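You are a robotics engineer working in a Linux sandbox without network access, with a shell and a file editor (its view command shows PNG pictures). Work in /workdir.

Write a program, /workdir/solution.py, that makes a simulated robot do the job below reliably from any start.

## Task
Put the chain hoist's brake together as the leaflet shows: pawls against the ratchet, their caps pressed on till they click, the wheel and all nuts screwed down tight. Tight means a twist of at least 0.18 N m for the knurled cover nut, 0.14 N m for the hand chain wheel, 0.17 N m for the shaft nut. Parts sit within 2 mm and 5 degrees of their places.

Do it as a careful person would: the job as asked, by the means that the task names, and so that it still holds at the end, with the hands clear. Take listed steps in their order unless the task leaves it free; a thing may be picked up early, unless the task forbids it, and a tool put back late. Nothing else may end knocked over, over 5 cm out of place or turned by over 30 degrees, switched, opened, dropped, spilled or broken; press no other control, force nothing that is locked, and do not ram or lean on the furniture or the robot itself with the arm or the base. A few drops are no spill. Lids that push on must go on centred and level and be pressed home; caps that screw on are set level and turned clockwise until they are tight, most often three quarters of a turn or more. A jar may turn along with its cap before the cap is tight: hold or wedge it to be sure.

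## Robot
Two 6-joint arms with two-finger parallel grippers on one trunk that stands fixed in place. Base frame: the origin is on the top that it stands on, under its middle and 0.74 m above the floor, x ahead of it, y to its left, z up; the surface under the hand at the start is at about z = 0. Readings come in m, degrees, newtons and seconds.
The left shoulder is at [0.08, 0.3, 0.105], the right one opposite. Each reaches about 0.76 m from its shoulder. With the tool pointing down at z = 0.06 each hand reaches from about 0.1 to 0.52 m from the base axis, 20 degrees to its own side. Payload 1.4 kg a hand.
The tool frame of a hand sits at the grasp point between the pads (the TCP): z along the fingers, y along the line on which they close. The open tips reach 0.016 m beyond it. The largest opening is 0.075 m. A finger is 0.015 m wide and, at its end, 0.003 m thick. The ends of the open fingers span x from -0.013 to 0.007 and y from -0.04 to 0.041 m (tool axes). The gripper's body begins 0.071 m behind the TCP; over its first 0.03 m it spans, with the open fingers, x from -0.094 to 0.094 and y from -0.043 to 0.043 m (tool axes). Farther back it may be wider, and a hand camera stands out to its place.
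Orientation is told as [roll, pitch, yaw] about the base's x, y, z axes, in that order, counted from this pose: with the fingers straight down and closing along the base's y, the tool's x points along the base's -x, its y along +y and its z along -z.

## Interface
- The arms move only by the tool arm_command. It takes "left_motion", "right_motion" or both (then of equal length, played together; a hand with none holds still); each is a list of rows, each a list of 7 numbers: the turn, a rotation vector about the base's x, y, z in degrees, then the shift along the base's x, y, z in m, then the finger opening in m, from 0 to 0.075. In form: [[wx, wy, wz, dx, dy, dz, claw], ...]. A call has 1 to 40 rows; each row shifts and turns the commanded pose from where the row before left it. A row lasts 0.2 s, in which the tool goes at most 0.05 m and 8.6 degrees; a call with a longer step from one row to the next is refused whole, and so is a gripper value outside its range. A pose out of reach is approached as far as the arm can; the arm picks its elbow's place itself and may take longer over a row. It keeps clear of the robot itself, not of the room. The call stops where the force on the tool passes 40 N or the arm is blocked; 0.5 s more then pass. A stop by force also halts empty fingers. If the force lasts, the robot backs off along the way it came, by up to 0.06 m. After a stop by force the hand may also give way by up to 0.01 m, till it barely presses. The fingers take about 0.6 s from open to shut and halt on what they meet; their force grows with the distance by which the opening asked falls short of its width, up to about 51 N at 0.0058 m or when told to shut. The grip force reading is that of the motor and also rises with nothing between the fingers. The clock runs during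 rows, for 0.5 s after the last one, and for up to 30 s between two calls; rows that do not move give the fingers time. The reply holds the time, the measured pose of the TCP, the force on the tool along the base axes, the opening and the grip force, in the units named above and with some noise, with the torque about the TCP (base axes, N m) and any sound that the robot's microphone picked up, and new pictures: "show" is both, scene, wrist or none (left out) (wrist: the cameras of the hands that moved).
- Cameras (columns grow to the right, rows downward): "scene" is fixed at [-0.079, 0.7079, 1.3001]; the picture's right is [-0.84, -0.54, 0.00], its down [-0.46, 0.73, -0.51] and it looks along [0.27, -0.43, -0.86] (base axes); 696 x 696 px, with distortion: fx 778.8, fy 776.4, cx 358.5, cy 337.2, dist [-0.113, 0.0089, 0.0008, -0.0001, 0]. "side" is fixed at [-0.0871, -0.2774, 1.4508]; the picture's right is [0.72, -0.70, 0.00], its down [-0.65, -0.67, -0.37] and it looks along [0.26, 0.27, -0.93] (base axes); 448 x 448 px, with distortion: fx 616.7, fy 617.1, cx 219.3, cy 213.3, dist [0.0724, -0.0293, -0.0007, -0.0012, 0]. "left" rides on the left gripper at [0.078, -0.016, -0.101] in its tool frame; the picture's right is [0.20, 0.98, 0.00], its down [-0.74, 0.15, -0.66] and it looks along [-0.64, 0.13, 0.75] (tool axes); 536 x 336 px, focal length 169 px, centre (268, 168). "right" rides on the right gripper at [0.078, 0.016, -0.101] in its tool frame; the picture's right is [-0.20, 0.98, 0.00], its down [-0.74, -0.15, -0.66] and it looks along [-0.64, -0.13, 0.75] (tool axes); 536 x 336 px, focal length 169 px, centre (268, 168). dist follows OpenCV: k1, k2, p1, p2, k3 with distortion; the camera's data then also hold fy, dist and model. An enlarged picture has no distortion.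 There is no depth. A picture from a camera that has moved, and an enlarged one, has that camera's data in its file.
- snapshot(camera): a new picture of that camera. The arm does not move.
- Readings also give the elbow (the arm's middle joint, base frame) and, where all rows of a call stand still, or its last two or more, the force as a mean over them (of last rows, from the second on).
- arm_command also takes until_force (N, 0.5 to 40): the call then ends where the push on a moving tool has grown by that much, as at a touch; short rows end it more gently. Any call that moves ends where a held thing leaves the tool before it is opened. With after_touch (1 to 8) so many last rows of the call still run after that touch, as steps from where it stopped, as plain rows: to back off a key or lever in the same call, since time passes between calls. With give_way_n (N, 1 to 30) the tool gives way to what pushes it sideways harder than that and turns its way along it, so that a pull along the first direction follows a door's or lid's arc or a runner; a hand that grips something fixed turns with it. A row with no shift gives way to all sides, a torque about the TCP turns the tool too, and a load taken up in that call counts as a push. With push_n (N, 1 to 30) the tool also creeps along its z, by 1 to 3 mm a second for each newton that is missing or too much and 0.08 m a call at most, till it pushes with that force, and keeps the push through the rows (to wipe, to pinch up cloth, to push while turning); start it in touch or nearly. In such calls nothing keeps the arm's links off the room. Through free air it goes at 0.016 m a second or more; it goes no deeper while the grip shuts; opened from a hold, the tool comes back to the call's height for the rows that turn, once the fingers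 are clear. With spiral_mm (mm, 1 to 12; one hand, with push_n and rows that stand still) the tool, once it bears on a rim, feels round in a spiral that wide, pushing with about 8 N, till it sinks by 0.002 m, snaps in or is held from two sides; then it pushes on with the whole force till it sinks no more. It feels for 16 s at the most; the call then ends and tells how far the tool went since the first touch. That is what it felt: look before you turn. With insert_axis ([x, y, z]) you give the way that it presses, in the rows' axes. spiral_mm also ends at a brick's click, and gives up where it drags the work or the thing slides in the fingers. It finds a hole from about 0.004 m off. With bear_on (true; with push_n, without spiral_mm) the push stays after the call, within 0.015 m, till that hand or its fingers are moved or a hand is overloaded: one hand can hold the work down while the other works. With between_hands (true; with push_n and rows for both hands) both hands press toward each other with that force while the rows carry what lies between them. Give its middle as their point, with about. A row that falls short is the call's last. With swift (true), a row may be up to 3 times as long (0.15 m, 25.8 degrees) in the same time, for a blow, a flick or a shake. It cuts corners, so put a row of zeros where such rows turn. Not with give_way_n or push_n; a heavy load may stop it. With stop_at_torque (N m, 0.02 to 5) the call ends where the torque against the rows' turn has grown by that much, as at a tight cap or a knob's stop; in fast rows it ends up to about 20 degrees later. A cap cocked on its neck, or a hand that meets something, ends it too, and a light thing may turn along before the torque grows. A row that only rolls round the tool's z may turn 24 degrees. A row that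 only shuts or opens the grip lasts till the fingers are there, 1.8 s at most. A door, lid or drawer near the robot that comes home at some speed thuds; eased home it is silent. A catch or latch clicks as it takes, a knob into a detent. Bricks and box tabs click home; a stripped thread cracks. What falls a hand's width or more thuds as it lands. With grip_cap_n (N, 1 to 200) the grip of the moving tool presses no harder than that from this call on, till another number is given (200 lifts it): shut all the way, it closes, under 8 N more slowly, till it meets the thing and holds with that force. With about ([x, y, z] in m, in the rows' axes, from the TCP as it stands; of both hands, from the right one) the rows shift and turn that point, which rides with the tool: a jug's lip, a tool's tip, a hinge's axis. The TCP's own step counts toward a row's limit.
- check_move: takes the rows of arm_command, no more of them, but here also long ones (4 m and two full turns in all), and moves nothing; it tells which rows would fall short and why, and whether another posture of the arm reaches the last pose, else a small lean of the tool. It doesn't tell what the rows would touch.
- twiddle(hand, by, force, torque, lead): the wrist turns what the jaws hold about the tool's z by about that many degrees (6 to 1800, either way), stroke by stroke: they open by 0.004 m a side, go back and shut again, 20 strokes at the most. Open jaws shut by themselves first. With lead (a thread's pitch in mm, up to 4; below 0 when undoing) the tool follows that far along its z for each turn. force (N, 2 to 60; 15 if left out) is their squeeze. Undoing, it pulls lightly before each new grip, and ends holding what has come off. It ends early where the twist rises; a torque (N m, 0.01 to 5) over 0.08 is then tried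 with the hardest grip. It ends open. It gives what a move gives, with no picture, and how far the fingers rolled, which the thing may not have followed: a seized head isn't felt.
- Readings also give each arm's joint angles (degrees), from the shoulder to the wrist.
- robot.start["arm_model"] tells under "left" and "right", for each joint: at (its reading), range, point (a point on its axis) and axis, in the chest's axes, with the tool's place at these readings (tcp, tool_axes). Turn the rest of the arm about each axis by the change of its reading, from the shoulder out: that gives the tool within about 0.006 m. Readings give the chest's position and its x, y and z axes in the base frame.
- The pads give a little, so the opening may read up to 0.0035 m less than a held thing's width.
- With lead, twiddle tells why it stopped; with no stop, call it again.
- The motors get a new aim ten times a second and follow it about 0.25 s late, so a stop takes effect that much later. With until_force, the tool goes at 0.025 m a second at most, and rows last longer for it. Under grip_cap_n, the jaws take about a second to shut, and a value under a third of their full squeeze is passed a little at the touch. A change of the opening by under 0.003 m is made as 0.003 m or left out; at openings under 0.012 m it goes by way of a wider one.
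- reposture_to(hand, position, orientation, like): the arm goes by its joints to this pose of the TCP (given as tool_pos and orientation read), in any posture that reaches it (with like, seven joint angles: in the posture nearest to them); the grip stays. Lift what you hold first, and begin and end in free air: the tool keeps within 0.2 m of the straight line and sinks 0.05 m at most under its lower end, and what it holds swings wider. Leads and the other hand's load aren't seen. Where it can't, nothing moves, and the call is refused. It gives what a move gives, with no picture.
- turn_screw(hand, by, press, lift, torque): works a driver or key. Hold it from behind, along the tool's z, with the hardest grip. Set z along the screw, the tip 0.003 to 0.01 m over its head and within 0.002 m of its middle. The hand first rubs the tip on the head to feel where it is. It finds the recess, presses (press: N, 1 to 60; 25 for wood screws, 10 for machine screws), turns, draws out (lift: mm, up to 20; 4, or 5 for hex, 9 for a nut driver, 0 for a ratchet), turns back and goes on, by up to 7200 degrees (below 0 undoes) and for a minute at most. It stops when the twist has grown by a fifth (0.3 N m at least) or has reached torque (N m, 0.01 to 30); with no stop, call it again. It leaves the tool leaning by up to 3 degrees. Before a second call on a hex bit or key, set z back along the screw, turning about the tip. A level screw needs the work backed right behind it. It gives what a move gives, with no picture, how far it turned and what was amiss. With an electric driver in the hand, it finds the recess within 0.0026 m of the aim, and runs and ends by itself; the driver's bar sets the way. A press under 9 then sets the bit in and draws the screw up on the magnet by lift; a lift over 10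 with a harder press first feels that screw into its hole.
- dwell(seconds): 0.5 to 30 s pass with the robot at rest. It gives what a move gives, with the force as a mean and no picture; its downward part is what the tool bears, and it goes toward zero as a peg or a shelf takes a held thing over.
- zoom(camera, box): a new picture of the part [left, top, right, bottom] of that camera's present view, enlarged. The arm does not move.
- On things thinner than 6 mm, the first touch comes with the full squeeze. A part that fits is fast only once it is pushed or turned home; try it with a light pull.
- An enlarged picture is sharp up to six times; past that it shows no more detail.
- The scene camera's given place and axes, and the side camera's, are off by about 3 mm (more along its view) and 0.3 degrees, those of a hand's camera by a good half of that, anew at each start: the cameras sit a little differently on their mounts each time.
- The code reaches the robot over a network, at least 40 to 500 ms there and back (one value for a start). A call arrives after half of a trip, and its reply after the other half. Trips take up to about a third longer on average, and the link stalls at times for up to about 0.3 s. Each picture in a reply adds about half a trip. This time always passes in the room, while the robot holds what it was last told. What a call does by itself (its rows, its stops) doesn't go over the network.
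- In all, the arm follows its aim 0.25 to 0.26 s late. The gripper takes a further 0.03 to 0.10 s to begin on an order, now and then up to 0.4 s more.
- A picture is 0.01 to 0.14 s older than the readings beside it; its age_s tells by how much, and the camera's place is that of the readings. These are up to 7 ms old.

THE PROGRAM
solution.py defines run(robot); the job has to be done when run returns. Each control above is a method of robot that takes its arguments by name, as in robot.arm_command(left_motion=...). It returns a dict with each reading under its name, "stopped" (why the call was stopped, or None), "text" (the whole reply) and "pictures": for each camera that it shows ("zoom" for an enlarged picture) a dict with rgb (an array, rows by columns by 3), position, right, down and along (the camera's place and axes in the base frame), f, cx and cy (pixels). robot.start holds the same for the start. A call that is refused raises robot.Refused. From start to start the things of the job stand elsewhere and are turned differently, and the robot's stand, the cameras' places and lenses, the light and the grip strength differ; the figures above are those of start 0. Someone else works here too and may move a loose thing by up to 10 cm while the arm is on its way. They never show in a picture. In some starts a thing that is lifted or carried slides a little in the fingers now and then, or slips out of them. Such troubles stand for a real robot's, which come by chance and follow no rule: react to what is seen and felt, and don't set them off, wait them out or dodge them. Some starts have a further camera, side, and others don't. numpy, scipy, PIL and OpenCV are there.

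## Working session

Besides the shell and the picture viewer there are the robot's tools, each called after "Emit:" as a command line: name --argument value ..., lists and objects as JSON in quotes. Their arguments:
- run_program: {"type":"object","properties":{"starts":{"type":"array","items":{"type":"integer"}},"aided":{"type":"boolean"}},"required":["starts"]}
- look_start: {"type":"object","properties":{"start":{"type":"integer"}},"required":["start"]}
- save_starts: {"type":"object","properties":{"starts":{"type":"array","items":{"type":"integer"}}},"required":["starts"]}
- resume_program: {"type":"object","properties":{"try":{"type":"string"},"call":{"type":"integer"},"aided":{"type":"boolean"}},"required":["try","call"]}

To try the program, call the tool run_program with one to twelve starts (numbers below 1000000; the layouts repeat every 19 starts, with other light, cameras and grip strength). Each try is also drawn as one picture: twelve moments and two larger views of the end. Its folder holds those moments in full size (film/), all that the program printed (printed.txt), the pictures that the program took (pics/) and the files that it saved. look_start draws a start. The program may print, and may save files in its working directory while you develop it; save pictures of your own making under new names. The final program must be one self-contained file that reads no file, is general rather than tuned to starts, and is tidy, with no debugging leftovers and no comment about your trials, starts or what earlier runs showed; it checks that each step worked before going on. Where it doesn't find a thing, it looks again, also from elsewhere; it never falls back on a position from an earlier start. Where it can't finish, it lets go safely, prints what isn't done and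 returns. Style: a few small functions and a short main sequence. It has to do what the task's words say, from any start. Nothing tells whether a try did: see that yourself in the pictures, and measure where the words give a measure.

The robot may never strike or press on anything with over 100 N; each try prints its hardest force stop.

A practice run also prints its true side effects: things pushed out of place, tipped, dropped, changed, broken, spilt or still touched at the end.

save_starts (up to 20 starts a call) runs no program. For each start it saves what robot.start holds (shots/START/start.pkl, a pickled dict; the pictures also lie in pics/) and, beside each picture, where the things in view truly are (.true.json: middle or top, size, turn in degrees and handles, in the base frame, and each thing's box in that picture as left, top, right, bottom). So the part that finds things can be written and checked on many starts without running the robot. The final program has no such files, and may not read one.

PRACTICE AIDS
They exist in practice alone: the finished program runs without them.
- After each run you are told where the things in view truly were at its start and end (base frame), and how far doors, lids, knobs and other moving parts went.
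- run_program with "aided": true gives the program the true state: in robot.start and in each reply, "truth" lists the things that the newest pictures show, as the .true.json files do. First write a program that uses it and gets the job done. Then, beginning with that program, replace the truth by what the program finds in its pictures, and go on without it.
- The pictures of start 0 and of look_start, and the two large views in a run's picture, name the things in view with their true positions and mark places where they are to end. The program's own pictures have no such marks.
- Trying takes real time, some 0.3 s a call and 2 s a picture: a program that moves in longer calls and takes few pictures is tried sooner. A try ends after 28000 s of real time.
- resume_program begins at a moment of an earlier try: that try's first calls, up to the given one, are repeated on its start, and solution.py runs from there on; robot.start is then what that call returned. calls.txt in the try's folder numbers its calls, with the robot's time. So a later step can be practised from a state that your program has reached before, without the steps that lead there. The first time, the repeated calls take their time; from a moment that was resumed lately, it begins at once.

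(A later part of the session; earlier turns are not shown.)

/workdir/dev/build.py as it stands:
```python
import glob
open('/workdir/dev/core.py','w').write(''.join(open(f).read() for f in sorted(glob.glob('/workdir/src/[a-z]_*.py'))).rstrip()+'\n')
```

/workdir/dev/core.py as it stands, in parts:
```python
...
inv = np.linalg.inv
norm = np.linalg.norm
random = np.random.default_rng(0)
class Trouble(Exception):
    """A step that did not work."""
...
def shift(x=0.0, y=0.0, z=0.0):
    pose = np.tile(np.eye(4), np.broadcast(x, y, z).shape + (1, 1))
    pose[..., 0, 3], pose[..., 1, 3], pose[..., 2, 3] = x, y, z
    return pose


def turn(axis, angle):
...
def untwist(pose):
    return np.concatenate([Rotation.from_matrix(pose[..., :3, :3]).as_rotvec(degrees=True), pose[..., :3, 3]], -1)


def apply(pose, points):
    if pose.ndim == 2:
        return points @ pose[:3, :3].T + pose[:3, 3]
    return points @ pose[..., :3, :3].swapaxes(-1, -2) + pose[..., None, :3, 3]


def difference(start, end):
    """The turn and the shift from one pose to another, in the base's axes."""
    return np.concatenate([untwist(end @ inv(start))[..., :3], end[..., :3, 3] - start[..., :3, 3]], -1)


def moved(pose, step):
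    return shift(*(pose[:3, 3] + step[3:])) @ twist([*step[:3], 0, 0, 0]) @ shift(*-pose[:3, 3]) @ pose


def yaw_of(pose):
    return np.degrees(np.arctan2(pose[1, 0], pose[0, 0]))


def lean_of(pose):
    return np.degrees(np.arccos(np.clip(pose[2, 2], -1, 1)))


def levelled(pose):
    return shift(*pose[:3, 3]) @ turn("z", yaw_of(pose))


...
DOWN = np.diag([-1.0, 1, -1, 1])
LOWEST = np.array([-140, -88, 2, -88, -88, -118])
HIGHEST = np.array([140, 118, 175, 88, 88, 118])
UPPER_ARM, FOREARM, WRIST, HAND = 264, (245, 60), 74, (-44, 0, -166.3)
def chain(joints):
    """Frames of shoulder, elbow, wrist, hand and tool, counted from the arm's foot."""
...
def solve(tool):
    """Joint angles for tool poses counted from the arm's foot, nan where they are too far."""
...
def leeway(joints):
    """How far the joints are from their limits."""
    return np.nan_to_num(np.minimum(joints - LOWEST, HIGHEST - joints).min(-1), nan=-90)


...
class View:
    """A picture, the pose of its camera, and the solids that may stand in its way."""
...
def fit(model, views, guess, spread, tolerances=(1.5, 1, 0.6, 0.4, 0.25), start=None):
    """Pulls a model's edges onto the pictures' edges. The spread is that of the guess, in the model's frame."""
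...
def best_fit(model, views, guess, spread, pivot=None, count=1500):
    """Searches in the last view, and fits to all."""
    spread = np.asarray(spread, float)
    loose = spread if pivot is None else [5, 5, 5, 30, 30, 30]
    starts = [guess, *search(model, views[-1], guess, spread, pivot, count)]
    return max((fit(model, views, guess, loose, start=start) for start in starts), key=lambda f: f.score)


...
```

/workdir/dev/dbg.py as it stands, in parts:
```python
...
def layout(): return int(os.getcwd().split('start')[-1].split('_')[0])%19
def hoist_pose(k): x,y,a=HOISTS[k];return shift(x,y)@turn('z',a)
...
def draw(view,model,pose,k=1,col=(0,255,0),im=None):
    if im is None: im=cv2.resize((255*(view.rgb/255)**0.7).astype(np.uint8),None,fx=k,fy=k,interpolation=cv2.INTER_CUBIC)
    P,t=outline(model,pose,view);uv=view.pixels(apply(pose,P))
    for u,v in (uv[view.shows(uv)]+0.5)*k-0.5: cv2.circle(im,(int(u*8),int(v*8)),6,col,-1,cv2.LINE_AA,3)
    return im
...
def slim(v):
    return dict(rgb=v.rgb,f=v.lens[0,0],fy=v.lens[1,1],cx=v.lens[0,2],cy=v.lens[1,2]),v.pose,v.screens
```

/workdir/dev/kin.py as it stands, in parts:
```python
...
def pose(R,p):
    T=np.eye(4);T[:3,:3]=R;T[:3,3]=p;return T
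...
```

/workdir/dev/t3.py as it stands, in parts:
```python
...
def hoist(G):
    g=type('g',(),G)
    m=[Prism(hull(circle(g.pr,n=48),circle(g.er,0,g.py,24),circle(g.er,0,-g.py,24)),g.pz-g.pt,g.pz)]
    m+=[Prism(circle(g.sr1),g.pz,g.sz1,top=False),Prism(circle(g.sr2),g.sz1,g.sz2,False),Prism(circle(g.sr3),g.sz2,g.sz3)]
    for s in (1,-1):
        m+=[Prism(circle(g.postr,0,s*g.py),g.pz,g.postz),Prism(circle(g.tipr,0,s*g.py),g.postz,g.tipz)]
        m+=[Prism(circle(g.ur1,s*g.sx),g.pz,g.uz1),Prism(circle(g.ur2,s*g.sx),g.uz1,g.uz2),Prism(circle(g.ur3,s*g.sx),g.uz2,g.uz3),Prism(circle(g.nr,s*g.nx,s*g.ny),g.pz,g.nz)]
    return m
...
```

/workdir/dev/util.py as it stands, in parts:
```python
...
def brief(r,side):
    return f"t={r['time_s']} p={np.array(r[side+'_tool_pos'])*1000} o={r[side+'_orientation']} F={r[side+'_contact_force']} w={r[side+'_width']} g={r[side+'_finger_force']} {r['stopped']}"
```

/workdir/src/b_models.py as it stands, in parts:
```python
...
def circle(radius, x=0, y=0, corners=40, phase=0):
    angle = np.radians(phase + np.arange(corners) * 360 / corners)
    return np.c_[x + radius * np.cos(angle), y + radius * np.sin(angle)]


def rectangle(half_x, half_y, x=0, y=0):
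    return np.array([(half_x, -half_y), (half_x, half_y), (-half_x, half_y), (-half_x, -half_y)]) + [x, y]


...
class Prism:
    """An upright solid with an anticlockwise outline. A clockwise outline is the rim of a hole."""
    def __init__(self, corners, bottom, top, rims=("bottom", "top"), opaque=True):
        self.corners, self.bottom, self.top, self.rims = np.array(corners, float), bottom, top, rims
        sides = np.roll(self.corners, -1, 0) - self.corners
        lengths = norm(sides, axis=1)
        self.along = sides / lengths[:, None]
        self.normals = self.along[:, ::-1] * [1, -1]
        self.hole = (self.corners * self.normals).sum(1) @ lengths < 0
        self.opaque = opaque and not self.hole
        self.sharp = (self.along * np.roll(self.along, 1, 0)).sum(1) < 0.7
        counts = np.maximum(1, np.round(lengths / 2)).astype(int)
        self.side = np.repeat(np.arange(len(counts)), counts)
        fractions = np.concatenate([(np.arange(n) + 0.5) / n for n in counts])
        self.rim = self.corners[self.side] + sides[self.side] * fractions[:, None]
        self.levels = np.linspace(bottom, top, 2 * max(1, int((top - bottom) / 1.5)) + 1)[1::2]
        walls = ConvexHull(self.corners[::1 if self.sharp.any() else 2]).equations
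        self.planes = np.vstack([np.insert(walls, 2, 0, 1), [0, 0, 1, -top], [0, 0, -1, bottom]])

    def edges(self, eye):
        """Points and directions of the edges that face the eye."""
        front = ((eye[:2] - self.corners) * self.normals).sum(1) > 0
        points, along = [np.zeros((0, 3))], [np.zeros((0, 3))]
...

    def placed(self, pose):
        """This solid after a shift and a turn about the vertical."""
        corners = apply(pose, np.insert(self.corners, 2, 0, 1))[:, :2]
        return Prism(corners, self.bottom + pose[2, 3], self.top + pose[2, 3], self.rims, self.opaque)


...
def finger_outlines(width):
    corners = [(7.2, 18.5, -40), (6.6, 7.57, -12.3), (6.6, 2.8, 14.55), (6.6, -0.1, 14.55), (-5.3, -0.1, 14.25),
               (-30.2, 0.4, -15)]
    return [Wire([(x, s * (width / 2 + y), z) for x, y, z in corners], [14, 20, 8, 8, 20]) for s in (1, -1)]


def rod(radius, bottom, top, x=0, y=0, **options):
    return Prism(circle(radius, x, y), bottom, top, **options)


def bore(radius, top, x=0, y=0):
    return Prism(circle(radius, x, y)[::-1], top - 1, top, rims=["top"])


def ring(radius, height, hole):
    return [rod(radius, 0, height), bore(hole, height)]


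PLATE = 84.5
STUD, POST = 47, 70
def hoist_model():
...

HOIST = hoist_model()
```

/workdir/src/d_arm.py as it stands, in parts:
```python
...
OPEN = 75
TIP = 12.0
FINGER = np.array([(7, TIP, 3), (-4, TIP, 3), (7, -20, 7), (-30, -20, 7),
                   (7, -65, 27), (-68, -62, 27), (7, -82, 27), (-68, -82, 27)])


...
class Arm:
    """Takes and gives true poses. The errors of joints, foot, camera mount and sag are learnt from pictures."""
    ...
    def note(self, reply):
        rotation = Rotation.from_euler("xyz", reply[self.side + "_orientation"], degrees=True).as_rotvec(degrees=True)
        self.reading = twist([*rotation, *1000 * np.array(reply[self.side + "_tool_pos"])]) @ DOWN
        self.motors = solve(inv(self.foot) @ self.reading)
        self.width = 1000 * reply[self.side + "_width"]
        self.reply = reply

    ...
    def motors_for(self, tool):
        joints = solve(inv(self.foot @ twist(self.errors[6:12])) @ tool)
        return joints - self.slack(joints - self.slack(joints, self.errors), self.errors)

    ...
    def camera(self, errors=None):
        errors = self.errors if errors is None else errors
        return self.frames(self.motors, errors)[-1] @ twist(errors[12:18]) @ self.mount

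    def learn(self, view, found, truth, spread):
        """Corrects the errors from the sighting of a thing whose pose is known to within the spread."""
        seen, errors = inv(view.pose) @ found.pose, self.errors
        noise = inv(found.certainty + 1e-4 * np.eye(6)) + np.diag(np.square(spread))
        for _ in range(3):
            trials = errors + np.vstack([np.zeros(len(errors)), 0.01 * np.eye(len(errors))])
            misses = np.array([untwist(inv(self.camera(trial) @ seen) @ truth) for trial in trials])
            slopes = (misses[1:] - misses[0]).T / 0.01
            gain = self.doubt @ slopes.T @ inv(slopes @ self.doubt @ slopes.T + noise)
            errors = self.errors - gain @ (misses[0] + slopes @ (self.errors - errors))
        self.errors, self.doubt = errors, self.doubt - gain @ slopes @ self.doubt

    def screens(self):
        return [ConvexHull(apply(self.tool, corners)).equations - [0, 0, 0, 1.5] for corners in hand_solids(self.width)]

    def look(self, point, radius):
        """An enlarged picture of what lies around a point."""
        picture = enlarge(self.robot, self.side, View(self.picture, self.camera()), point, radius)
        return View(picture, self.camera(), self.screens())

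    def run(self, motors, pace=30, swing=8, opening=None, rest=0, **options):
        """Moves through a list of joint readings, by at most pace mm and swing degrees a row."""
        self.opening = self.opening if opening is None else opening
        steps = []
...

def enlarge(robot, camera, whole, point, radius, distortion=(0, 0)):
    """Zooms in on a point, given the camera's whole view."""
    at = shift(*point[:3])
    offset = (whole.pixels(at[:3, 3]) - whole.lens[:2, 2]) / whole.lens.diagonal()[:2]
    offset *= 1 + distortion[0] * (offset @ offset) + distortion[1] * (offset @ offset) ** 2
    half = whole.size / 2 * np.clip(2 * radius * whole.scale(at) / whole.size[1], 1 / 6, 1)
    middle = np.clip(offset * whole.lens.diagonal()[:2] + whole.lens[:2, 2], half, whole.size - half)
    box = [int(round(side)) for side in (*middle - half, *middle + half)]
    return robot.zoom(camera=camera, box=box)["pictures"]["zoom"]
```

```bash
cd /workdir; python3 - <<'EOF'
s=open('src/b_models.py').read()
s=s.replace('''    corners = [(7.2, 18.5, -40), (6.6, 7.57, -12.3), (6.6, 2.8, 14.55), (6.6, -0.1, 14.55), (-5.3, -0.1, 14.25),
               (-30.2, 0.4, -15)]''','''    corners = [(6.3, 18.5, -40), (5.7, 7.57, -12.3), (5.7, 2.8, 14.55), (5.7, -0.1, 14.55), (-6.2, -0.1, 14.25),
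               (-31.1, 0.4, -15)]''')
s=s.replace('''        self.planes = np.vstack([np.insert(walls, 2, 0, 1), [0, 0, 1, -top], [0, 0, -1, bottom]])
''','''        self.planes = np.vstack([np.insert(walls, 2, 0, 1), [0, 0, 1, -top], [0, 0, -1, bottom]])
        self.middle = self.corners.mean(0)
        radii = norm(self.corners - self.middle, axis=1)
        self.radius, self.round = radii.max(), len(radii) > 12 and np.ptp(radii) < 4
''')
s=s.replace('''    def placed(self, pose):''','''    def distance(self, points):
        """How far points are from this solid and all that is under it."""
        if self.round:
            beside = norm(points[:, :2] - self.middle, axis=1) - self.radius
        else:
            beside = (points @ self.planes[:-2, :3].T + self.planes[:-2, 3]).max(1)
        above = points[:, 2] - self.top
        return np.hypot(beside.clip(0), above.clip(0)) + np.maximum(beside, above).clip(None, 0)

    def placed(self, pose):''')
s=s[:s.index('HOIST = hoist_model()')]+'''def pawl_model():
    angle = np.radians(np.linspace(55.5, 317, 30))
    return [Prism([*8.8 * np.c_[np.cos(angle), np.sin(angle)], (20.4, 6.9), (23, 25.4)], 0, 8), bore(4.3, 8)]


def hexagon(flats, bottom, top):
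    return Prism(circle(flats / np.sqrt(3), corners=6, phase=30), bottom, top)


@dataclass(eq=False)
class Kind:
    """What a part looks like and how it is held: by faces so far apart, about a level, with the tips so high."""
    name: str
    model: list
    width: float
    level: float
    tips: float
    yaws: np.ndarray = field(default_factory=lambda: np.arange(0, 360, 10))
    period: float = 0

    @property
    def height(self):
        return max(solid.top for solid in self.model)

    @property
    def radius(self):
        return max(norm(solid.corners, axis=1).max() for solid in self.model)


FLATS = np.arange(30, 360, 60)
HOIST = hoist_model()
HOIST_BOARD = [Prism(rectangle(95, 105), 0, 20), Prism(rectangle(60, 35, 115), 0, 62)]
REST = [Prism(rectangle(125, 85), 0, 12), Prism(rectangle(115, 11, y=45), 12, 21),
        Prism(rectangle(115, 6, y=-45), 12, 21)]
HUB = Kind("brake hub", [rod(26, 0, 6), rod(11, 6, 16.2), bore(7.2, 17.8)], 22, 12, 7.5)
DISC = Kind("friction disc", ring(26, 3, 11.4), 52, 1.5, -1.3)
BUSH = Kind("bronze bush", ring(14.9, 6, 11.25), 29.8, 3.5, 0.8)
RATCHET = Kind("ratchet ring", [rod(28, 0, 6), bore(16, 6)], 58.5, 3.5, 0.8)
PAWL = Kind("pawl", pawl_model(), 17.6, 5, 1, np.add.outer([45, 225], np.arange(-20, 21, 10)).ravel(), 360)
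CAP = Kind("pawl cap", [rod(7.45, 0, 10.5, rims=["bottom"]), rod(6.2, 11.9, 12, rims=["top"])], 14.9, 7, 2)
WHEEL = Kind("hand chain wheel", [hexagon(30, 24.5, 39), bore(7, 39), rod(53, 21.5, 24.5), rod(53, 6, 9)],
             30, 33, 26.5, FLATS + 60)
WASHER = Kind("check washer", ring(13, 4, 5.2), 26, 2, -0.8)
SHAFT_NUT = Kind("shaft nut", [hexagon(24, 0, 11), bore(5.25, 11)], 24, 6.5, 1.5, FLATS)
GUARD = Kind("wheel guard", [Prism(rectangle(88, 27), 14.8, 16.8), Prism(rectangle(60, 27), 0, 14.8, ["bottom"]),
                             bore(4.55, 16.8, POST), bore(4.55, 16.8, -POST)], 54, 11, 4, np.array([0, 180]), 180)
COVER_NUT = Kind("knurled cover nut", [rod(13.4, 1, 13), bore(4.25, 13)], 26.8, 8, 2.5)


@dataclass(eq=False)
class Part:
    """A part, where it was last seen, and where and how far over a pin it goes, in the hoist's frame."""
    kind: Kind
    pose: np.ndarray
    fitted: bool = False

    def solids(self):
        return [solid.placed(self.pose) for solid in self.kind.model if solid.opaque]


'''
open('src/b_models.py','w').write(s)
s=open('src/d_arm.py').read()
s=s.replace('''TIP = 12.0
FINGER = np.array([(7, TIP, 3), (-4, TIP, 3), (7, -20, 7), (-30, -20, 7),
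                   (7, -65, 27), (-68, -62, 27), (7, -82, 27), (-68, -82, 27)])
''','''TIP = np.array([6, 0, 15.5])
FINGER = np.array([(6, 15, 3), (-6, 15, 3), (6, -12, 7.6), (-29, -12, 5),
                   (7, -62, 27), (-72, -62, 20), (7, -82, 27), (-72, -82, 20)])
''')
s=s.replace('''    def screens(self):''','''    def find_fingers(self):
        """Corrects the camera's mount from where it sees the fingertips."""
        view = self.look(apply(self.tool, np.array([0, 0, 3.0])), 38)
        view.screens = []
        found = best_fit(finger_outlines(self.width), [view], self.tool, [.15, .15, .15, 2, 2, 2])
        if found.score > 0.5:
            self.mount = inv(found.pose) @ self.tool @ self.mount
            self.doubt[15:18, 15:18] = 0.3 ** 2 * np.eye(3)
        return found.score > 0.5

    def screens(self):''')
s=s.replace('''        seen, errors = inv(view.pose) @ found.pose, self.errors
''','''        seen, errors = inv(view.pose) @ found.pose, self.errors
        self.doubt[9:12, 9:12] += 0.3 ** 2 * np.eye(3)
''')
s=s.replace('''        return View(picture, self.camera(), self.screens())
''','''        return View(picture, self.camera(), self.screens())

    def park_joints(self):
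        return solve(shift(30, 330 * self.outward, 140) @ turn("z", 85 * self.outward) @ DOWN)
''')
open('src/d_arm.py','w').write(s)
EOF
cat > src/e_plan.py <<'EOF'
# ---------------------------------------------------------------- planning

TILTS = np.arange(5, 43, 5)
MARGIN = 6


def finger_balls():
    """Balls (x, y, z, radius) that fill one finger whose pad lies at y = 0."""
    balls = []
    for z in (13.5, 10, 6, 2, -3, -8, -14, -21, -28, -36, -45, -55, -66, -77):
        front = np.interp(-z, [-15, 62, 63], [-6, -72, -72])
        radius = np.interp(-z, [-15, 12, 62], [1.5, 3.8, 13])
        count = int((6 - front - 2 * radius) / (1.5 * radius + 1.5)) + 2
        balls += [(x, radius, z, radius) for x in np.linspace(front + radius, 6.5 - radius, count)]
    return np.array(balls)


def body_balls():
    rail = [(x, y, -86, 14) for x in np.linspace(-82, -2, 5) for y in np.linspace(-33, 33, 4)]
    guides = [(x, y, -70, 9) for x in (-88, -76) for y in (-36, -18, 0, 18, 36)]
    motor = [(-44, 0, z, 36) for z in (-125, -150, -175)]
    bracket = [(x, 0, -128 + (x + 12) * 0.15, 16) for x in np.linspace(-12, 70, 6)]
    return np.array(rail + guides + motor + bracket + [(88, y, -111, 20) for y in (-14, 14)], float)


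FINGER_BALLS, BODY_BALLS = finger_balls(), body_balls()


def hand_balls(opening):
    finger = FINGER_BALLS + [0, opening / 2, 0, 0]
    return np.vstack([finger, finger * [1, -1, 1, 1], BODY_BALLS])


def load_balls(kind, grasp):
    """Balls along the lower edges of a held part, in the tool's frame."""
    points = np.vstack([np.insert(s.rim[::3], 2, s.bottom + 2, 1) for s in kind.model if s.opaque])
    return np.insert(apply(inv(grasp), np.vstack([points, [0, 0, 2]])), 3, 2, 1)


def clearance(centres, radii, solids, enough=25):
    """The least gap between the solids and a set of balls, for each of many such sets."""
    points, radii = centres.reshape(-1, 3), np.broadcast_to(radii, centres.shape[:-1]).ravel()
    gaps = np.full(len(points), float(enough))
    low, (x, y) = points[:, 2] - radii - enough, points[:, :2].T.copy()
    for solid in solids:
        near = np.flatnonzero((low < solid.top) & (np.abs(x - solid.middle[0]) < solid.radius + enough + radii))
        near = near[np.abs(y[near] - solid.middle[1]) < solid.radius + enough + radii[near]]
        gaps[near] = np.minimum(gaps[near], solid.distance(points[near]) - radii[near])
    return gaps.reshape(centres.shape[:-1]).min(-1)


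def self_clearance(frames, centres, radii):
    """The least gap between the balls and the upper arm."""
    points = apply(inv(frames[0]), centres)
    points[..., 2] -= points[..., 2].clip(-60, UPPER_ARM)
    return (norm(points, axis=-1) - radii - 42).min(-1)


def grasp_pose(kind, yaw, tilt):
    """The tool's pose in the part's frame, with the pads centred on the part at its grip level."""
    depth, slope = kind.level - kind.tips, np.radians(tilt)
    corner = 12 * np.sin(slope)
    far = np.where(depth < corner, depth / np.tan(slope),
                   12 * np.cos(slope) + (depth - corner) * np.tan(np.radians(40) - slope))
    middle = (far - depth * np.tan(slope)) / 2
    return turn("z", yaw) @ shift(-middle, 0, kind.tips) @ turn("y", -tilt) @ DOWN @ shift(*-TIP)


def awkwardness(arm, tools, rise, opening, solids):
    """A cost for going straight down from rise above to each tool pose; infinite where that cannot be done."""
    motors = arm.motors_for(tools)
    room = np.minimum(leeway(motors), leeway(arm.motors_for(shift(z=rise) @ tools)))
    cost, reached = np.full(room.shape, np.inf), room > 2
    if reached.any():
        balls = hand_balls(opening)
        centres = apply(tools[reached], balls[:, :3])
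        gap = clearance(centres, balls[:, 3] + (balls[:, 2] < -5) * 1.5, solids, 10)
        gap = np.minimum(gap, self_clearance(chain(motors[reached]), apply(inv(arm.foot), centres), balls[:, 3]))
        lean = np.abs(motors[reached, 4:]).sum(1)
        cost[reached] = np.where(gap > 0, 4 / (gap.clip(0) + 1) + 8 / room[reached] + lean / 200, np.inf)
    return cost


@dataclass
class Carry:
    """An arm, the tool's pose in the part's frame, and the pose in which the part is put down."""
    cost: float
    arm: Arm = None
    grasp: np.ndarray = None
    goal: np.ndarray = None


def plan_carry(arms, kind, start, goal, rise, solids):
    """The best way to take a part from start to goal in one grip, coming down on the goal from rise above it."""
    grasps = grasp_pose(kind, kind.yaws[None, :], TILTS[:, None])
    best = Carry(np.inf)
    for arm in arms:
        taking = awkwardness(arm, start @ grasps, 30, min(OPEN, kind.width + 2 * MARGIN), solids)
        taking += np.square((TILTS[:, None] - 22) / 15)
        if kind.period:
            spins = np.arange(0, 360, kind.period)
            chosen = np.broadcast_to(grasps, (len(spins), *grasps.shape))
        else:
            spins = np.arange(0, 360, 10)
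            first = np.arange(len(TILTS)), taking.argmin(1)
            taking, chosen = taking[first], np.broadcast_to(grasps[first], (len(spins), *grasps[first].shape))
        goals = np.broadcast_to((goal @ turn("z", spins)).reshape(-1, *[1] * taking.ndim, 4, 4), chosen.shape)
        drop = shift(z=max(0, 0.5 - kind.tips))
        total = taking + awkwardness(arm, drop @ goals @ chosen, rise, kind.width + MARGIN, solids)
        at = np.unravel_index(total.argmin(), total.shape)
        if total[at] < best.cost:
            best = Carry(total[at], arm, chosen[at], goals[at])
    return best


def path_gaps(arm, path, balls, solids):
    frames = arm.frames(path)
    centres = apply(frames[-1], balls[:, :3])
    links = np.stack([frames[1][:, :3, 3] * (1 - t) + frames[2][:, :3, 3] * t for t in np.linspace(0, 1, 6)], 1)
    return np.min([clearance(centres, balls[:, 3], solids), clearance(links, 45, solids),
                   (centres[..., 2] - balls[:, 3]).min(1), self_clearance(frames, centres, balls[:, 3]) + 10], 0)


def plan_path(arm, goal, balls, solids):
    """Joint readings that lead to the goal with room to spare, by way of two raised postures if need be."""
    ends = np.array([arm.motors, goal])
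    end_gaps, best = path_gaps(arm, ends, balls, solids), (np.inf, None)
    for attempt in range(240):
        size = min(attempt, 60) / 60
        offsets = random.normal(size=(2, 6)) * [15, 15, 15, 15, 8, 8] * size + np.array([0, -15, -5, 5, 0, 0]) * size
        knots = [ends[0], *np.clip(ends + offsets, LOWEST + 2, HIGHEST - 2), ends[1]]
        path = np.vstack([np.linspace(a, b, int(np.abs(b - a).max() / 2.5) + 2)[1:] for a, b in zip(knots, knots[1:])])
        travelled = np.cumsum(norm(np.diff(np.vstack([ends[:1], path]), axis=0), axis=1))
        if travelled[-1] >= best[0]:
            continue
        wanted = np.minimum(end_gaps[0] - 1 + 0.8 * travelled, end_gaps[1] - 1 + 0.8 * (travelled[-1] - travelled))
        lack = (wanted.clip(None, 20) - path_gaps(arm, path, balls, solids)).clip(0).max()
        best = min(best, (travelled[-1] + 40 * lack, path, lack), key=lambda b: b[0])
        if best[2] < 1 and (attempt == 0 or attempt > 50):
            break
    if best[2] > 10:
        raise Trouble(f"no free path for the {arm.side} arm")
    return best[1]


EOF
python3 dev/build.py; cat >> dev/dbg.py <<'EOF'
KINDS={k.name:k for k in (HUB,DISC,BUSH,RATCHET,PAWL,CAP,WHEEL,WASHER,SHAFT_NUT,GUARD,COVER_NUT)}
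def truth_pose(t):
    T=shift(*(np.array(t['centre'][:2])*1000),t['foot_top_z'][0]*1000)@turn('z',t['yaw'])
    return T@shift(-7.5,-8.2) if t['name']=='pawl' else T
def start_truth(s):
    import glob,json
    T={}
    for f in glob.glob(f'/workdir/shots/{s}/pics/*.true.json'):
        for t in json.load(open(f))['things']: T[t['name'],tuple(t['centre'])]=t
    return list(T.values())
class Rb:
    def __init__(s,k): s.start=pickle.load(open(f'/workdir/shots/{k}/start.pkl','rb'))
EOF
cat > /tmp/t.py <<'EOF'
import sys;sys.path.insert(0,'/workdir/dev')
from dbg import *
print(len(hand_balls(20)))
for s in range(19):
    t0=time.time();H=hoist_pose(s);TT=start_truth(s);r=Rb(s);arms=[Arm(r,x) for x in('left','right')]
    parts=[Part(KINDS[t['name']],truth_pose(t)) for t in TT if t['name'] in KINDS]
    fixed=[x.placed(H) for x in HOIST+HOIST_BOARD]+[x.placed(truth_pose(t)) for t in TT if 'rest' in t['name'] for x in REST]+[rod(50,0,40),rod(22,0,900),rod(50,0,110,60,300),rod(50,0,110,60,-300)]
    P=H@shift(z=PLATE);out=[]
    for kind,seat,over in [(HUB,shift(),72),(DISC,shift(z=6),72),(BUSH,shift(z=9),72),(RATCHET,shift(z=9),72),(DISC,shift(z=15),72),(PAWL,shift(47,0,8)@turn('z',90),24),(PAWL,shift(-47,0,8)@turn('z',-90),24),(CAP,shift(47,0,16),24),(CAP,shift(-47,0,16),24),(WHEEL,shift(z=18),72),(WASHER,shift(z=59),72),(SHAFT_NUT,shift(z=63),72),(GUARD,shift(z=61)@turn('z',90),73),(COVER_NUT,shift(0,70,78),87),(COVER_NUT,shift(0,-70,78),87)]:
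        C=[(plan_carry(arms,kind,p.pose,P@seat,over-seat[2,3]+6,fixed+[x for q in parts if q is not p for x in q.solids()]),p) for p in parts if p.kind is kind and not p.fitted]
        c,p=min(C,key=lambda c:c[0].cost);p.fitted=True;p.pose=P@seat
        out.append('   --   ' if c.arm is None else f"{c.arm.side[0]}{lean_of(c.grasp@DOWN):2.0f} {c.cost:3.1f} ")
    print(f'{s:2d}','|'.join(out),round(time.time()-t0))
EOF
OMP_NUM_THREADS=1 python3 /tmp/t.py
```

```text
167
 0 l25 1.5 |l25 1.9 |l25 2.6 |l25 1.7 |l25 2.3 |   --   |l25 1.8 |l25 2.0 |l25 2.0 |r30 1.6 |l25 2.2 |l25 1.7 |r30 2.2 |l25 2.1 |r25 2.1  0
 1 l25 1.8 |l25 2.0 |l20 3.0 |l25 1.9 |l25 2.5 |l10 5.0 |l20 1.5 |l25 1.9 |l25 1.6 |l25 1.5 |l25 2.4 |l25 2.1 |   --   |l25 2.0 |r30 2.3  0
 2 l25 1.6 |l25 1.9 |l20 2.9 |l25 1.9 |l25 2.5 |l15 3.3 |l25 1.5 |l25 1.9 |l25 1.6 |l25 1.5 |l25 2.4 |l25 1.9 |   --   |l25 2.0 |l30 2.1  0
 3 l25 1.6 |l20 1.9 |l25 2.8 |l25 1.8 |l25 2.4 |l25 8.5 |l25 1.9 |l20 1.8 |l20 1.7 |r30 1.8 |l25 2.3 |l25 1.9 |r30 3.2 |l25 2.0 |r25 2.0  0
 4 r25 1.6 |r25 1.9 |r25 2.6 |r25 1.7 |r25 2.4 |r15 5.2 |r15 3.5 |r25 2.0 |r20 2.2 |r25 1.4 |r25 2.0 |l35 2.7 |r25 3.0 |r25 1.9 |r25 2.3  0
 5 l25 1.6 |l25 2.1 |l25 2.9 |l25 1.8 |l25 2.5 |l15 3.4 |r25 3.2 |l25 1.9 |l25 1.7 |r30 1.7 |l25 2.3 |l25 1.7 |r30 2.2 |l35 2.5 |r25 2.5  0
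 6 l25 1.7 |l25 2.0 |l25 3.0 |l25 1.8 |l25 2.5 |   --   |l25 1.7 |l20 1.9 |r25 2.0 |r30 1.7 |l25 2.4 |   --   |r30 2.3 |r35 2.6 |r25 2.0  0
 7 r25 1.6 |r25 1.8 |r25 2.6 |r25 1.5 |r25 2.3 |r15 5.0 |r20 3.2 |r25 1.9 |r20 2.3 |r25 1.4 |r25 1.8 |   --   |r35 4.4 |r25 1.9 |r25 1.9  0
 8 l30 2.5 |l30 2.5 |r25 2.8 |r25 1.8 |l30 2.9 |r15 4.2 |r20 2.3 |r20 2.2 |r20 2.4 |r25 1.4 |r25 2.0 |l30 2.1 |r25 2.4 |r25 2.0 |r25 2.0  0
 9 l25 1.5 |l25 1.8 |l25 2.6 |l25 1.7 |l25 2.3 |l10 4.4 |l25 1.8 |l25 1.9 |r25 2.7 |l25 1.6 |l25 2.0 |l25 1.8 |r40 3.2 |l35 2.5 |r30 2.3  0
10 l25 1.5 |l25 1.8 |l25 2.6 |   --   |l25 2.2 |l10 5.3 |r40 3.8 |l25 1.9 |l20 1.9 |l25 1.5 |l25 2.0 |l25 4.7 |   --   |l25 1.9 |l25 1.9  0
11 l25 1.6 |l25 2.1 |l25 3.0 |l25 1.8 |l25 2.6 |l20 2.8 |l25 1.9 |l20 1.9 |l25 1.7 |l25 1.6 |l25 2.2 |l25 1.9 |r30 3.2 |r35 2.6 |r25 2.0  0
12 l25 1.9 |l25 2.2 |l25 3.0 |l25 1.6 |l25 2.5 |   --   |l25 1.5 |l20 1.8 |l40 3.6 |r30 1.8 |l25 2.1 |r25 2.2 |r30 2.6 |r35 2.7 |r25 2.0  0
13 l25 1.9 |l25 2.0 |l25 2.9 |l25 1.5 |l25 2.6 |l20 2.6 |l20 1.9 |l20 1.8 |r20 2.4 |r25 1.6 |l25 2.1 |r25 1.8 |r25 2.6 |r25 2.2 |r25 2.3  0
14 r35 2.3 |r25 1.9 |r25 2.6 |r25 1.6 |l35 3.6 |r15 3.5 |r15 3.7 |r25 2.0 |r20 2.4 |r25 1.4 |r25 1.8 |r25 2.3 |r30 2.9 |r25 1.9 |r20 2.5  0
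15 l25 1.6 |l25 2.1 |l25 2.9 |l25 1.9 |l25 2.5 |   --   |l25 1.6 |l20 1.9 |l25 1.7 |r30 1.6 |l25 2.3 |r25 2.0 |r30 2.8 |l30 2.1 |r25 2.3  0
16 l25 1.8 |l25 2.2 |l25 2.9 |l25 1.7 |l25 2.5 |   --   |l25 2.1 |l25 1.9 |r25 2.3 |r30 1.6 |l25 2.1 |l25 1.9 |r30 2.6 |l35 2.6 |r25 1.9  0
17 l25 1.8 |l25 2.2 |l25 3.0 |l25 1.7 |l25 2.5 |   --   |l25 1.9 |l25 2.1 |r20 2.4 |r30 1.7 |l25 2.1 |l25 1.9 |r30 3.1 |l25 1.9 |r25 1.9  0
18 l25 1.6 |l25 1.9 |l25 2.6 |l25 1.6 |l25 2.3 |l15 4.5 |r40 3.5 |l20 2.1 |l15 2.9 |l25 1.4 |l25 1.8 |l20 2.0 |l25 3.0 |l25 1.9 |l25 1.9  0
```

```bash
cd /workdir; python3 - <<'EOF'
s=open('src/d_arm.py').read()
i=s.index('    def park_joints');j=s.index('def enlarge')
s=s[:i]+'''    def aim(self):
        """The true pose that the present command stands for."""
        return self.frames(solve(inv(self.foot) @ self.command))[-1]

    def can_reach(self, poses, margin=1):
        return leeway(self.motors_for(poses)) > margin

    def run(self, path, pace=35, swing=7.5, opening=None, **options):
        """Moves along a path of joint readings, by at most pace mm and swing degrees a row."""
        path = np.vstack([solve(inv(self.foot) @ self.command), path])
        tools = chain(path)[-1]
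        steps = difference(tools[:-1], tools[1:])
        time = np.cumsum([0, *np.maximum(norm(steps[:, :3], axis=1) / swing, norm(steps[:, 3:], axis=1) / pace)])
        ticks = np.linspace(0, time[-1], int(time[-1]) + 2)
        tools = self.foot @ chain(np.column_stack([np.interp(ticks, time, joint) for joint in path.T]))[-1]
        self.command = tools[-1]
        return self.play(difference(tools[:-1], tools[1:]), opening, **options)

    def play(self, steps, opening=None, **options):
        """Sends rows of turns and shifts, and tells whether they ran to their end."""
        self.opening = self.opening if opening is None else float(np.clip(opening, 0, OPEN))
        rows = [[*step[:3], *step[3:] / 1000, self.opening / 1000] for step in steps]
        for first in range(0, len(rows), 40):
            self.note(self.robot.arm_command(**{self.side + "_motion": rows[first:first + 40]}, **options))
            if self.reply["stopped"]:
                self.command = self.reading
                return False
        return True

    def follow(self, poses, **options):
        motors = self.motors_for(poses)
        if leeway(motors).min() < -1.5:
            raise Trouble(f"the {self.side} arm cannot reach there")
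        return self.run(motors, **options)

    def move(self, pose, **options):
        """Moves the tool along a straight line."""
        start = self.aim()
        step = difference(start, pose)
        return self.follow(np.array([moved(start, step * t) for t in np.linspace(0, 1, 9)[1:]]), **options)

    def highest(self, pose, rise):
        """The pose raised by as much of the rise as the arm can manage."""
        poses = shift(z=np.linspace(0, rise, 21)) @ pose
        return poses[max(0, np.argmin([*self.can_reach(poses), False]) - 1)]

    def jaws(self, opening, **options):
        self.play(np.zeros((1, 6)), opening, **options)

    def settle(self, pose, within=0.5, height=1.0, tries=6):
        """Feeds the remaining error back until the tool stands at the pose."""
        for _ in range(tries):
            error = difference(self.tool, pose)
            if norm(error[3:5]) < within and abs(error[5]) < height and norm(error[:3]) < 1:
                break
            self.command = moved(self.reading, 0.2 * error)
            self.move(pose)


'''+s[j:]
open('src/d_arm.py','w').write(s)
s=open('src/b_models.py').read()
s=s.replace('''def hexagon(''','''def ratchet_model():
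    teeth = np.stack([circle(29.4, corners=24), circle(26.5, corners=24, phase=0.5)], 1).reshape(-1, 2)
    return [Prism(teeth, 0, 6), bore(16, 6)]


def hexagon(''').replace('[rod(28, 0, 6), bore(16, 6)]','ratchet_model()')
open('src/b_models.py','w').write(s)
EOF
cat > src/f_bench.py <<'EOF'
# ---------------------------------------------------------------- the bench and what the robot knows of it

ROBOT = [rod(50, 0, 40), rod(22, 0, 900), rod(50, 0, 110, 60, 300), rod(50, 0, 110, 60, -300)]


class Bench:
    def __init__(self, robot):
        self.robot = robot
        self.arms = [Arm(robot, side) for side in ("left", "right")]
        self.hoist, self.fixtures, self.parts = np.eye(4), [], []
        self.busy = None

    def solids(self, without=None):
        return ROBOT + self.fixtures + [s for part in self.parts if part is not without for s in part.solids()]

    def assembly(self, without=None):
        """The hoist and the parts on it, in the hoist's frame."""
        return HOIST + [solid.placed(inv(self.hoist) @ part.pose) for part in self.parts
                        if part.fitted and part is not without for solid in part.kind.model]

    def travel(self, arm, tool, opening=None, held=None, grasp=None):
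        """Takes the tool to a pose round all that is known, after parking the other arm."""
        if self.busy not in (None, arm):
            self.park(self.busy)
        self.busy = arm
        balls = hand_balls(arm.width if opening is None else max(arm.width, opening))
        if held:
            balls = np.vstack([balls, load_balls(held.kind, grasp)])
        if not arm.run(plan_path(arm, arm.motors_for(tool), balls, self.solids(held)), opening=opening):
            raise Trouble(f"the {arm.side} arm was stopped on its way: {arm.reply['stopped']}")

    def park(self, arm):
        self.busy = None
        self.travel(arm, shift(90, 630 * arm.outward, 140) @ turn("z", 85 * arm.outward) @ DOWN, OPEN)
        self.busy = None

    def gauge(self, arm, doubt=0.0, screens=(), without=None):
        """Corrects the arm's errors from a picture of the hoist."""
        middle = self.hoist @ shift(z=PLATE + 25)
        view = arm.look(middle[:3, 3], 75 + 70 * doubt)
        view.screens += screens
        model = [solid.placed(shift(z=-PLATE - 25)) for solid in self.assembly(without)]
        if doubt:
            found = best_fit(model, [view], middle, doubt * np.array([3, 3, 3, 10, 10, 10]), pivot=arm.tool)
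        else:
            found = fit(model, [view], middle, [1, 1, 1, 3, 3, 3])
        trace("gauge", arm, view, model, found, middle)
        if found.score > 0.35:
            arm.learn(view, found, middle, [.1, .1, .1, .15, .15, .15])
        return found.score > 0.35

    def calibrate(self, arm):
        """Looks at the hoist from three sides."""
        x, y, _ = self.hoist[:3, 3] - arm.foot[:3, 3]
        doubt = 1
        for side, tilt, height, back in ((0, 30, 230, 90), (40, 22, 210, 70), (-40, 22, 210, 70)):
            tools = (self.hoist @ turn("z", np.degrees(np.arctan2(y, x)) - yaw_of(self.hoist) + side)
                     @ shift(-back - np.arange(0, 200, 10), 0, height) @ turn("y", -tilt) @ DOWN)
            for tool in tools[arm.can_reach(tools)][:1]:
                self.travel(arm, tool, OPEN)
                if self.gauge(arm, doubt):
                    doubt = 0.25
        if doubt == 1:
            raise Trouble(f"the {arm.side} hand's camera does not recognise the hoist")

    def sight(self, arm, part, doubt):
        """Finds a lying part near where it is thought to be."""
        kind = part.kind
        view = arm.look(apply(part.pose, np.array([0, 0, kind.height / 2])), 0.8 * kind.radius + 8 + 2.2 * doubt)
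        view.screens += [solid.planes + [0, 0, 0, 0.3] for solid in self.solids(part) if solid.top > part.pose[2, 3] + 1]
        found = best_fit(kind.model, [view], part.pose, [.5, .5, 1 + doubt, doubt, doubt, min(doubt, 2)])
        trace("sight", arm, view, kind.model, found, part.pose)
        if found.score < 0.4:
            return False
        seen = inv(view.pose) @ found.pose
        resting = shift(z=part.pose[2, 3] - found.pose[2, 3]) @ levelled(found.pose)
        arm.learn(view, found, resting, [.5, .5, 1e3, 1e3, 1e3, .3])
        sighted = arm.camera() @ seen
        eye = arm.camera()[:3, 3]
        onto_support = (part.pose[2, 3] - sighted[2, 3]) / (sighted[2, 3] - eye[2]) * (sighted[:3, 3] - eye)
        part.pose = shift(*onto_support) @ levelled(sighted)
        return True

    def in_hand(self, arm, part, grasp, doubt=1.0):
        """The tool's pose in the frame of the part that it holds, or None."""
        kind, guess = part.kind, arm.tool @ inv(grasp)
        view = arm.look(apply(guess, np.array([0, 0, kind.height / 2])), 0.8 * kind.radius + 9)
        found = best_fit(kind.model, [view], guess, doubt * np.array([2, 2, 2, 1.5, 1.5, 1.5]))
        trace("held", arm, view, kind.model, found, guess)
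        return inv(found.pose) @ arm.tool if found.score > 0.35 else None


def trace(*details):
    pass


EOF
cat > src/g_skills.py <<'EOF'
# ---------------------------------------------------------------- handling

SQUEEZE = 8


def take(bench, part, carry):
    """Picks a part up, and gives the tool's pose in its frame."""
    arm, kind = carry.arm, part.kind
    bench.travel(arm, arm.highest(part.pose @ carry.grasp, 50), kind.width + 30)
    if not bench.sight(arm, part, 6):
        raise Trouble(f"the {kind.name} is not where it was")
    arm.move(shift(z=kind.height - kind.tips + 4) @ part.pose @ carry.grasp, opening=kind.width + 2 * MARGIN)
    if not bench.sight(arm, part, 1.5):
        raise Trouble(f"the {kind.name} is not where it was")
    tool = part.pose @ carry.grasp
    arm.move(shift(z=1) @ tool, pace=8)
    arm.settle(tool, 0.7, 0.5)
    arm.jaws(kind.width - SQUEEZE)
    grasp = inv(part.pose) @ arm.tool
    grasp = grasp @ shift(y=(inv(grasp))[1, 3])
    trace("grip", arm)
    arm.move(arm.highest(tool, 30), pace=12)
    return grasp


EOF
python3 dev/build.py; cat >> dev/dbg.py <<'EOF'
class Spy:
    """counts calls, logs"""
    def __init__(s,robot,n=0): s.r=robot;s.start=robot.start;s.Refused=robot.Refused;s.n=n;s.truth=robot.start.get('truth');s.t=0
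    def __getattr__(s,name):
        if name.startswith('__'): raise AttributeError(name)
        def f(**k):
            r=getattr(s.r,name)(**k);s.n+=1;s.t=r.get('time_s',s.t)
            if r.get('truth') and name!='arm_command': s.truth=r['truth']
            if name=='arm_command':
                side='left' if 'left_motion' in k else 'right';m=np.array(k[side+'_motion'])
                extra=[l for l in r['text'].split('\n') if not l.startswith(('left','right','chest','time_s'))]
                print(s.n,s.t,side[0],len(m),(m[:,:6].sum(0)*[1,1,1,1e3,1e3,1e3]).round(1).tolist(),round(m[-1,6]*1e3,1),{a:b for a,b in k.items() if 'motion' not in a},'->',(np.array(r[side+'_tool_pos'])*1e3).round(1).tolist(),'F',r[side+'_contact_force'],'M',r[side+'_torque'],'w',round(r[side+'_width']*1e3,1),r[side+'_finger_force'],' '.join(extra)[:200],file=CALLS,flush=True)
            return r
        return f
LOG=CALLS=None;SPY=None
def begin(robot,n=0):
    global LOG,CALLS,SPY
    LOG=open('dev.txt','w');CALLS=open('moves.txt','w');os.makedirs('tr',exist_ok=True);SPY=Spy(robot,n);core.trace=trace_;return SPY
def log(*a): print(SPY.n,SPY.t,*a,file=LOG,flush=True);print('#',*a,file=CALLS,flush=True)
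def trace_(what,arm=None,view=None,model=None,found=None,guess=None):
    if view is None: return log(what,*([] if arm is None else [arm.side,'w',round(arm.width,1),arm.tool[:3,3]]))
    log(what,arm.side if arm else '',round(found.score,2),untwist(inv(guess)@found.pose),found.pose[:3,3])
    cv2.imwrite(f'tr/{SPY.n:04d}_{what}.jpg',draw(view,model,found.pose)[...,::-1])
    pickle.dump((what,slim(view),model,found,guess,arm and arm.motors,arm and arm.side,arm and arm.tool),open(f'tr/{SPY.n:04d}_{what}.pkl','wb'))
def peek(bench,name,point=None,radius=95,cams=('scene','side')):
    for c in cams:
        p=bench.pics[c];z=enlarge(bench.robot,c,View(p),bench.hoist[:3,3]+[0,0,120] if point is None else point,radius,p['dist'])
        cv2.imwrite(f'tr/{SPY.n:04d}_{name}_{c}.jpg',(255*(z['rgb'][...,::-1]/255)**0.7).astype(np.uint8))
    for t in SPY.truth or []:
        if norm(np.array(t['centre'][:2])*1e3-bench.hoist[:2,3])<100: log('  truth',t['name'],t['centre'],t['yaw'],t['tilt'],t['foot_top_z'])
def save(bench,name):
    r=bench.robot;bench.robot=None
    for a in bench.arms: a.robot=None
    pickle.dump((bench,SPY.n),open(f'ck_{name}.pkl','wb'));log('CHECKPOINT',name)
    bench.robot=r
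    for a in bench.arms: a.robot=r
def load(robot,f):
    bench,n=pickle.load(open(f,'rb'));r=begin(robot,n);bench.robot=r
    for a in bench.arms: a.robot=r
    for p in bench.parts: p.kind=KINDS[p.kind.name]
    return bench
def aided_bench(robot):
    b=Bench(begin(robot));b.pics=robot.start['pictures'];b.hoist=hoist_pose(layout());TT=robot.start['truth']
    b.parts=[Part(KINDS[t['name']],truth_pose(t)) for t in TT if t['name'] in KINDS]
    b.fixtures=[x.placed(b.hoist) for x in HOIST+HOIST_BOARD]+[x.placed(truth_pose(t)) for t in TT if 'rest' in t['name'] for x in REST]
    for a in b.arms: log('fingers',a.find_fingers())
    return b
EOF
cat > solution.py <<'EOF'
import sys; sys.path.insert(0,'/workdir/dev')
from dbg import *
import dbg
def put(b,kind,seat,over,mouth):
    P=b.hoist@shift(z=PLATE)
    c,part=min([(plan_carry(b.arms,kind,p.pose,P@seat,over-seat[2,3]+6,b.solids(p)),p) for p in b.parts if p.kind is kind and not p.fitted],key=lambda c:c[0].cost)
    arm=c.arm;log('PUT',kind.name,arm.side,c.cost)
    g=take(b,part,c)
    at=lambda z:shift(z=z-seat[2,3])@c.goal
    b.travel(arm,at(over+6)@g,held=part,grasp=g)
    b.gauge(arm,screens=[x.placed(levelled(arm.tool@inv(g))).planes-[0,0,0,2] for x in kind.model if x.opaque])
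    g2=b.in_hand(arm,part,g);g=g if g2 is None else g2
    arm.move(at(mouth+2.5)@g,pace=15);arm.settle(at(mouth+2)@g,0.4);log('err',difference(arm.tool,at(mouth+2)@g))
    b.in_hand(arm,part,g)
    end=seat[2,3]+min(0,kind.tips)*-1
    for z in [z for z in (mouth-5,54,34,26,end+4) if end+3<z<mouth]+[end-3]:
        ok=arm.move(at(z)@g,until_force=10,pace=3);log('down',z,ok,(inv(P)@arm.tool@inv(g))[:3,3],arm.reply[arm.side+'_contact_force'])
        if not ok: break
        arm.settle(at(z)@g,0.6,2,2)
    arm.jaws(kind.width+MARGIN);part.pose=c.goal;part.fitted=True
    arm.move(arm.highest(arm.tool,40),pace=15)
    peek(b,'after',cams=['side'])
    save(b,kind.name.split()[-1]+str(int(seat[2,3])))
def run(robot):
    b=aided_bench(robot)
    b.park(b.arms[1]);b.calibrate(b.arms[0])
    for kind,seat,over,mouth in [(HUB,shift(),72,72),(DISC,shift(z=6),72,18),(BUSH,shift(z=9),72,18),(RATCHET,shift(z=9),72,15),(DISC,shift(z=15),72,18)]:
        put(b,kind,seat,over,mouth)
EOF
```

```text
(no output)
```

Emit:
run_program --starts '[0]' --aided true

```text
start 0: the program ran to its end; ended at 148 s after 141 calls; force stops 0; side effects: none; picture: runs/012_start0/film.png
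truly, at the start (base frame, m): brake hub middle [0.356, 0.449, 0.03], turned -123.0 degrees; friction disc middle [0.433, 0.403, 0.023], turned -123.0 degrees; friction disc middle [0.387, 0.331, 0.023], turned -123.0 degrees; bronze bush middle [0.313, 0.382, 0.024], turned -123.0 degrees; ratchet ring middle [0.338, 0.256, 0.024], turned -123.0 degrees; check washer middle [0.272, 0.32, 0.023], turned -123.0 degrees; pawl middle [0.218, -0.125, 0.004], turned -79.0 degrees; pawl middle [0.311, -0.098, 0.004], turned -75.0 degrees; wheel guard middle [0.45, -0.26, 0.009], turned 173.0 degrees; pawl cap middle [0.317, -0.181, 0.006], turned -78.0 degrees; knurled cover nut middle [0.382, -0.164, 0.007], turned -86.0 degrees; pawl cap middle [0.127, -0.219, 0.006], turned 119.0 degrees; knurled cover nut middle [0.279, -0.396, 0.007], turned 31.0 degrees; hand chain wheel middle [0.499, -0.104, 0.02], turned -2.0 degrees; shaft nut middle [0.1, -0.002, 0.006], turned -113.0 degrees; brake parts rest middle [0.348, 0.354, 0.011], turned -123.0 degrees
truly, at the end (base frame, m): brake hub middle [0.36, 0.05, 0.094], turned 166.0 degrees; friction disc middle [0.36, 0.049, 0.093], turned 176.0 degrees; friction disc middle [0.36, 0.05, 0.102], turned -174.0 degrees; bronze bush middle [0.359, 0.049, 0.097], turned 170.0 degrees; ratchet ring middle [0.359, 0.049, 0.097], turned -179.0 degrees; check washer middle [0.272, 0.32, 0.023], turned -123.0 degrees; pawl middle [0.218, -0.125, 0.004], turned -79.0 degrees; pawl middle [0.311, -0.098, 0.004], turned -75.0 degrees; wheel guard middle [0.45, -0.26, 0.009], turned 173.0 degrees; pawl cap middle [0.317, -0.181, 0.006], turned -78.0 degrees; knurled cover nut middle [0.382, -0.164, 0.007], turned -86.0 degrees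; pawl cap middle [0.127, -0.219, 0.006], turned 119.0 degrees; knurled cover nut middle [0.279, -0.396, 0.007], turned 31.0 degrees; hand chain wheel middle [0.499, -0.104, 0.02], turned -2.0 degrees; shaft nut middle [0.1, -0.002, 0.006], turned -113.0 degrees; brake parts rest middle [0.348, 0.354, 0.011], turned -123.0 degrees
```

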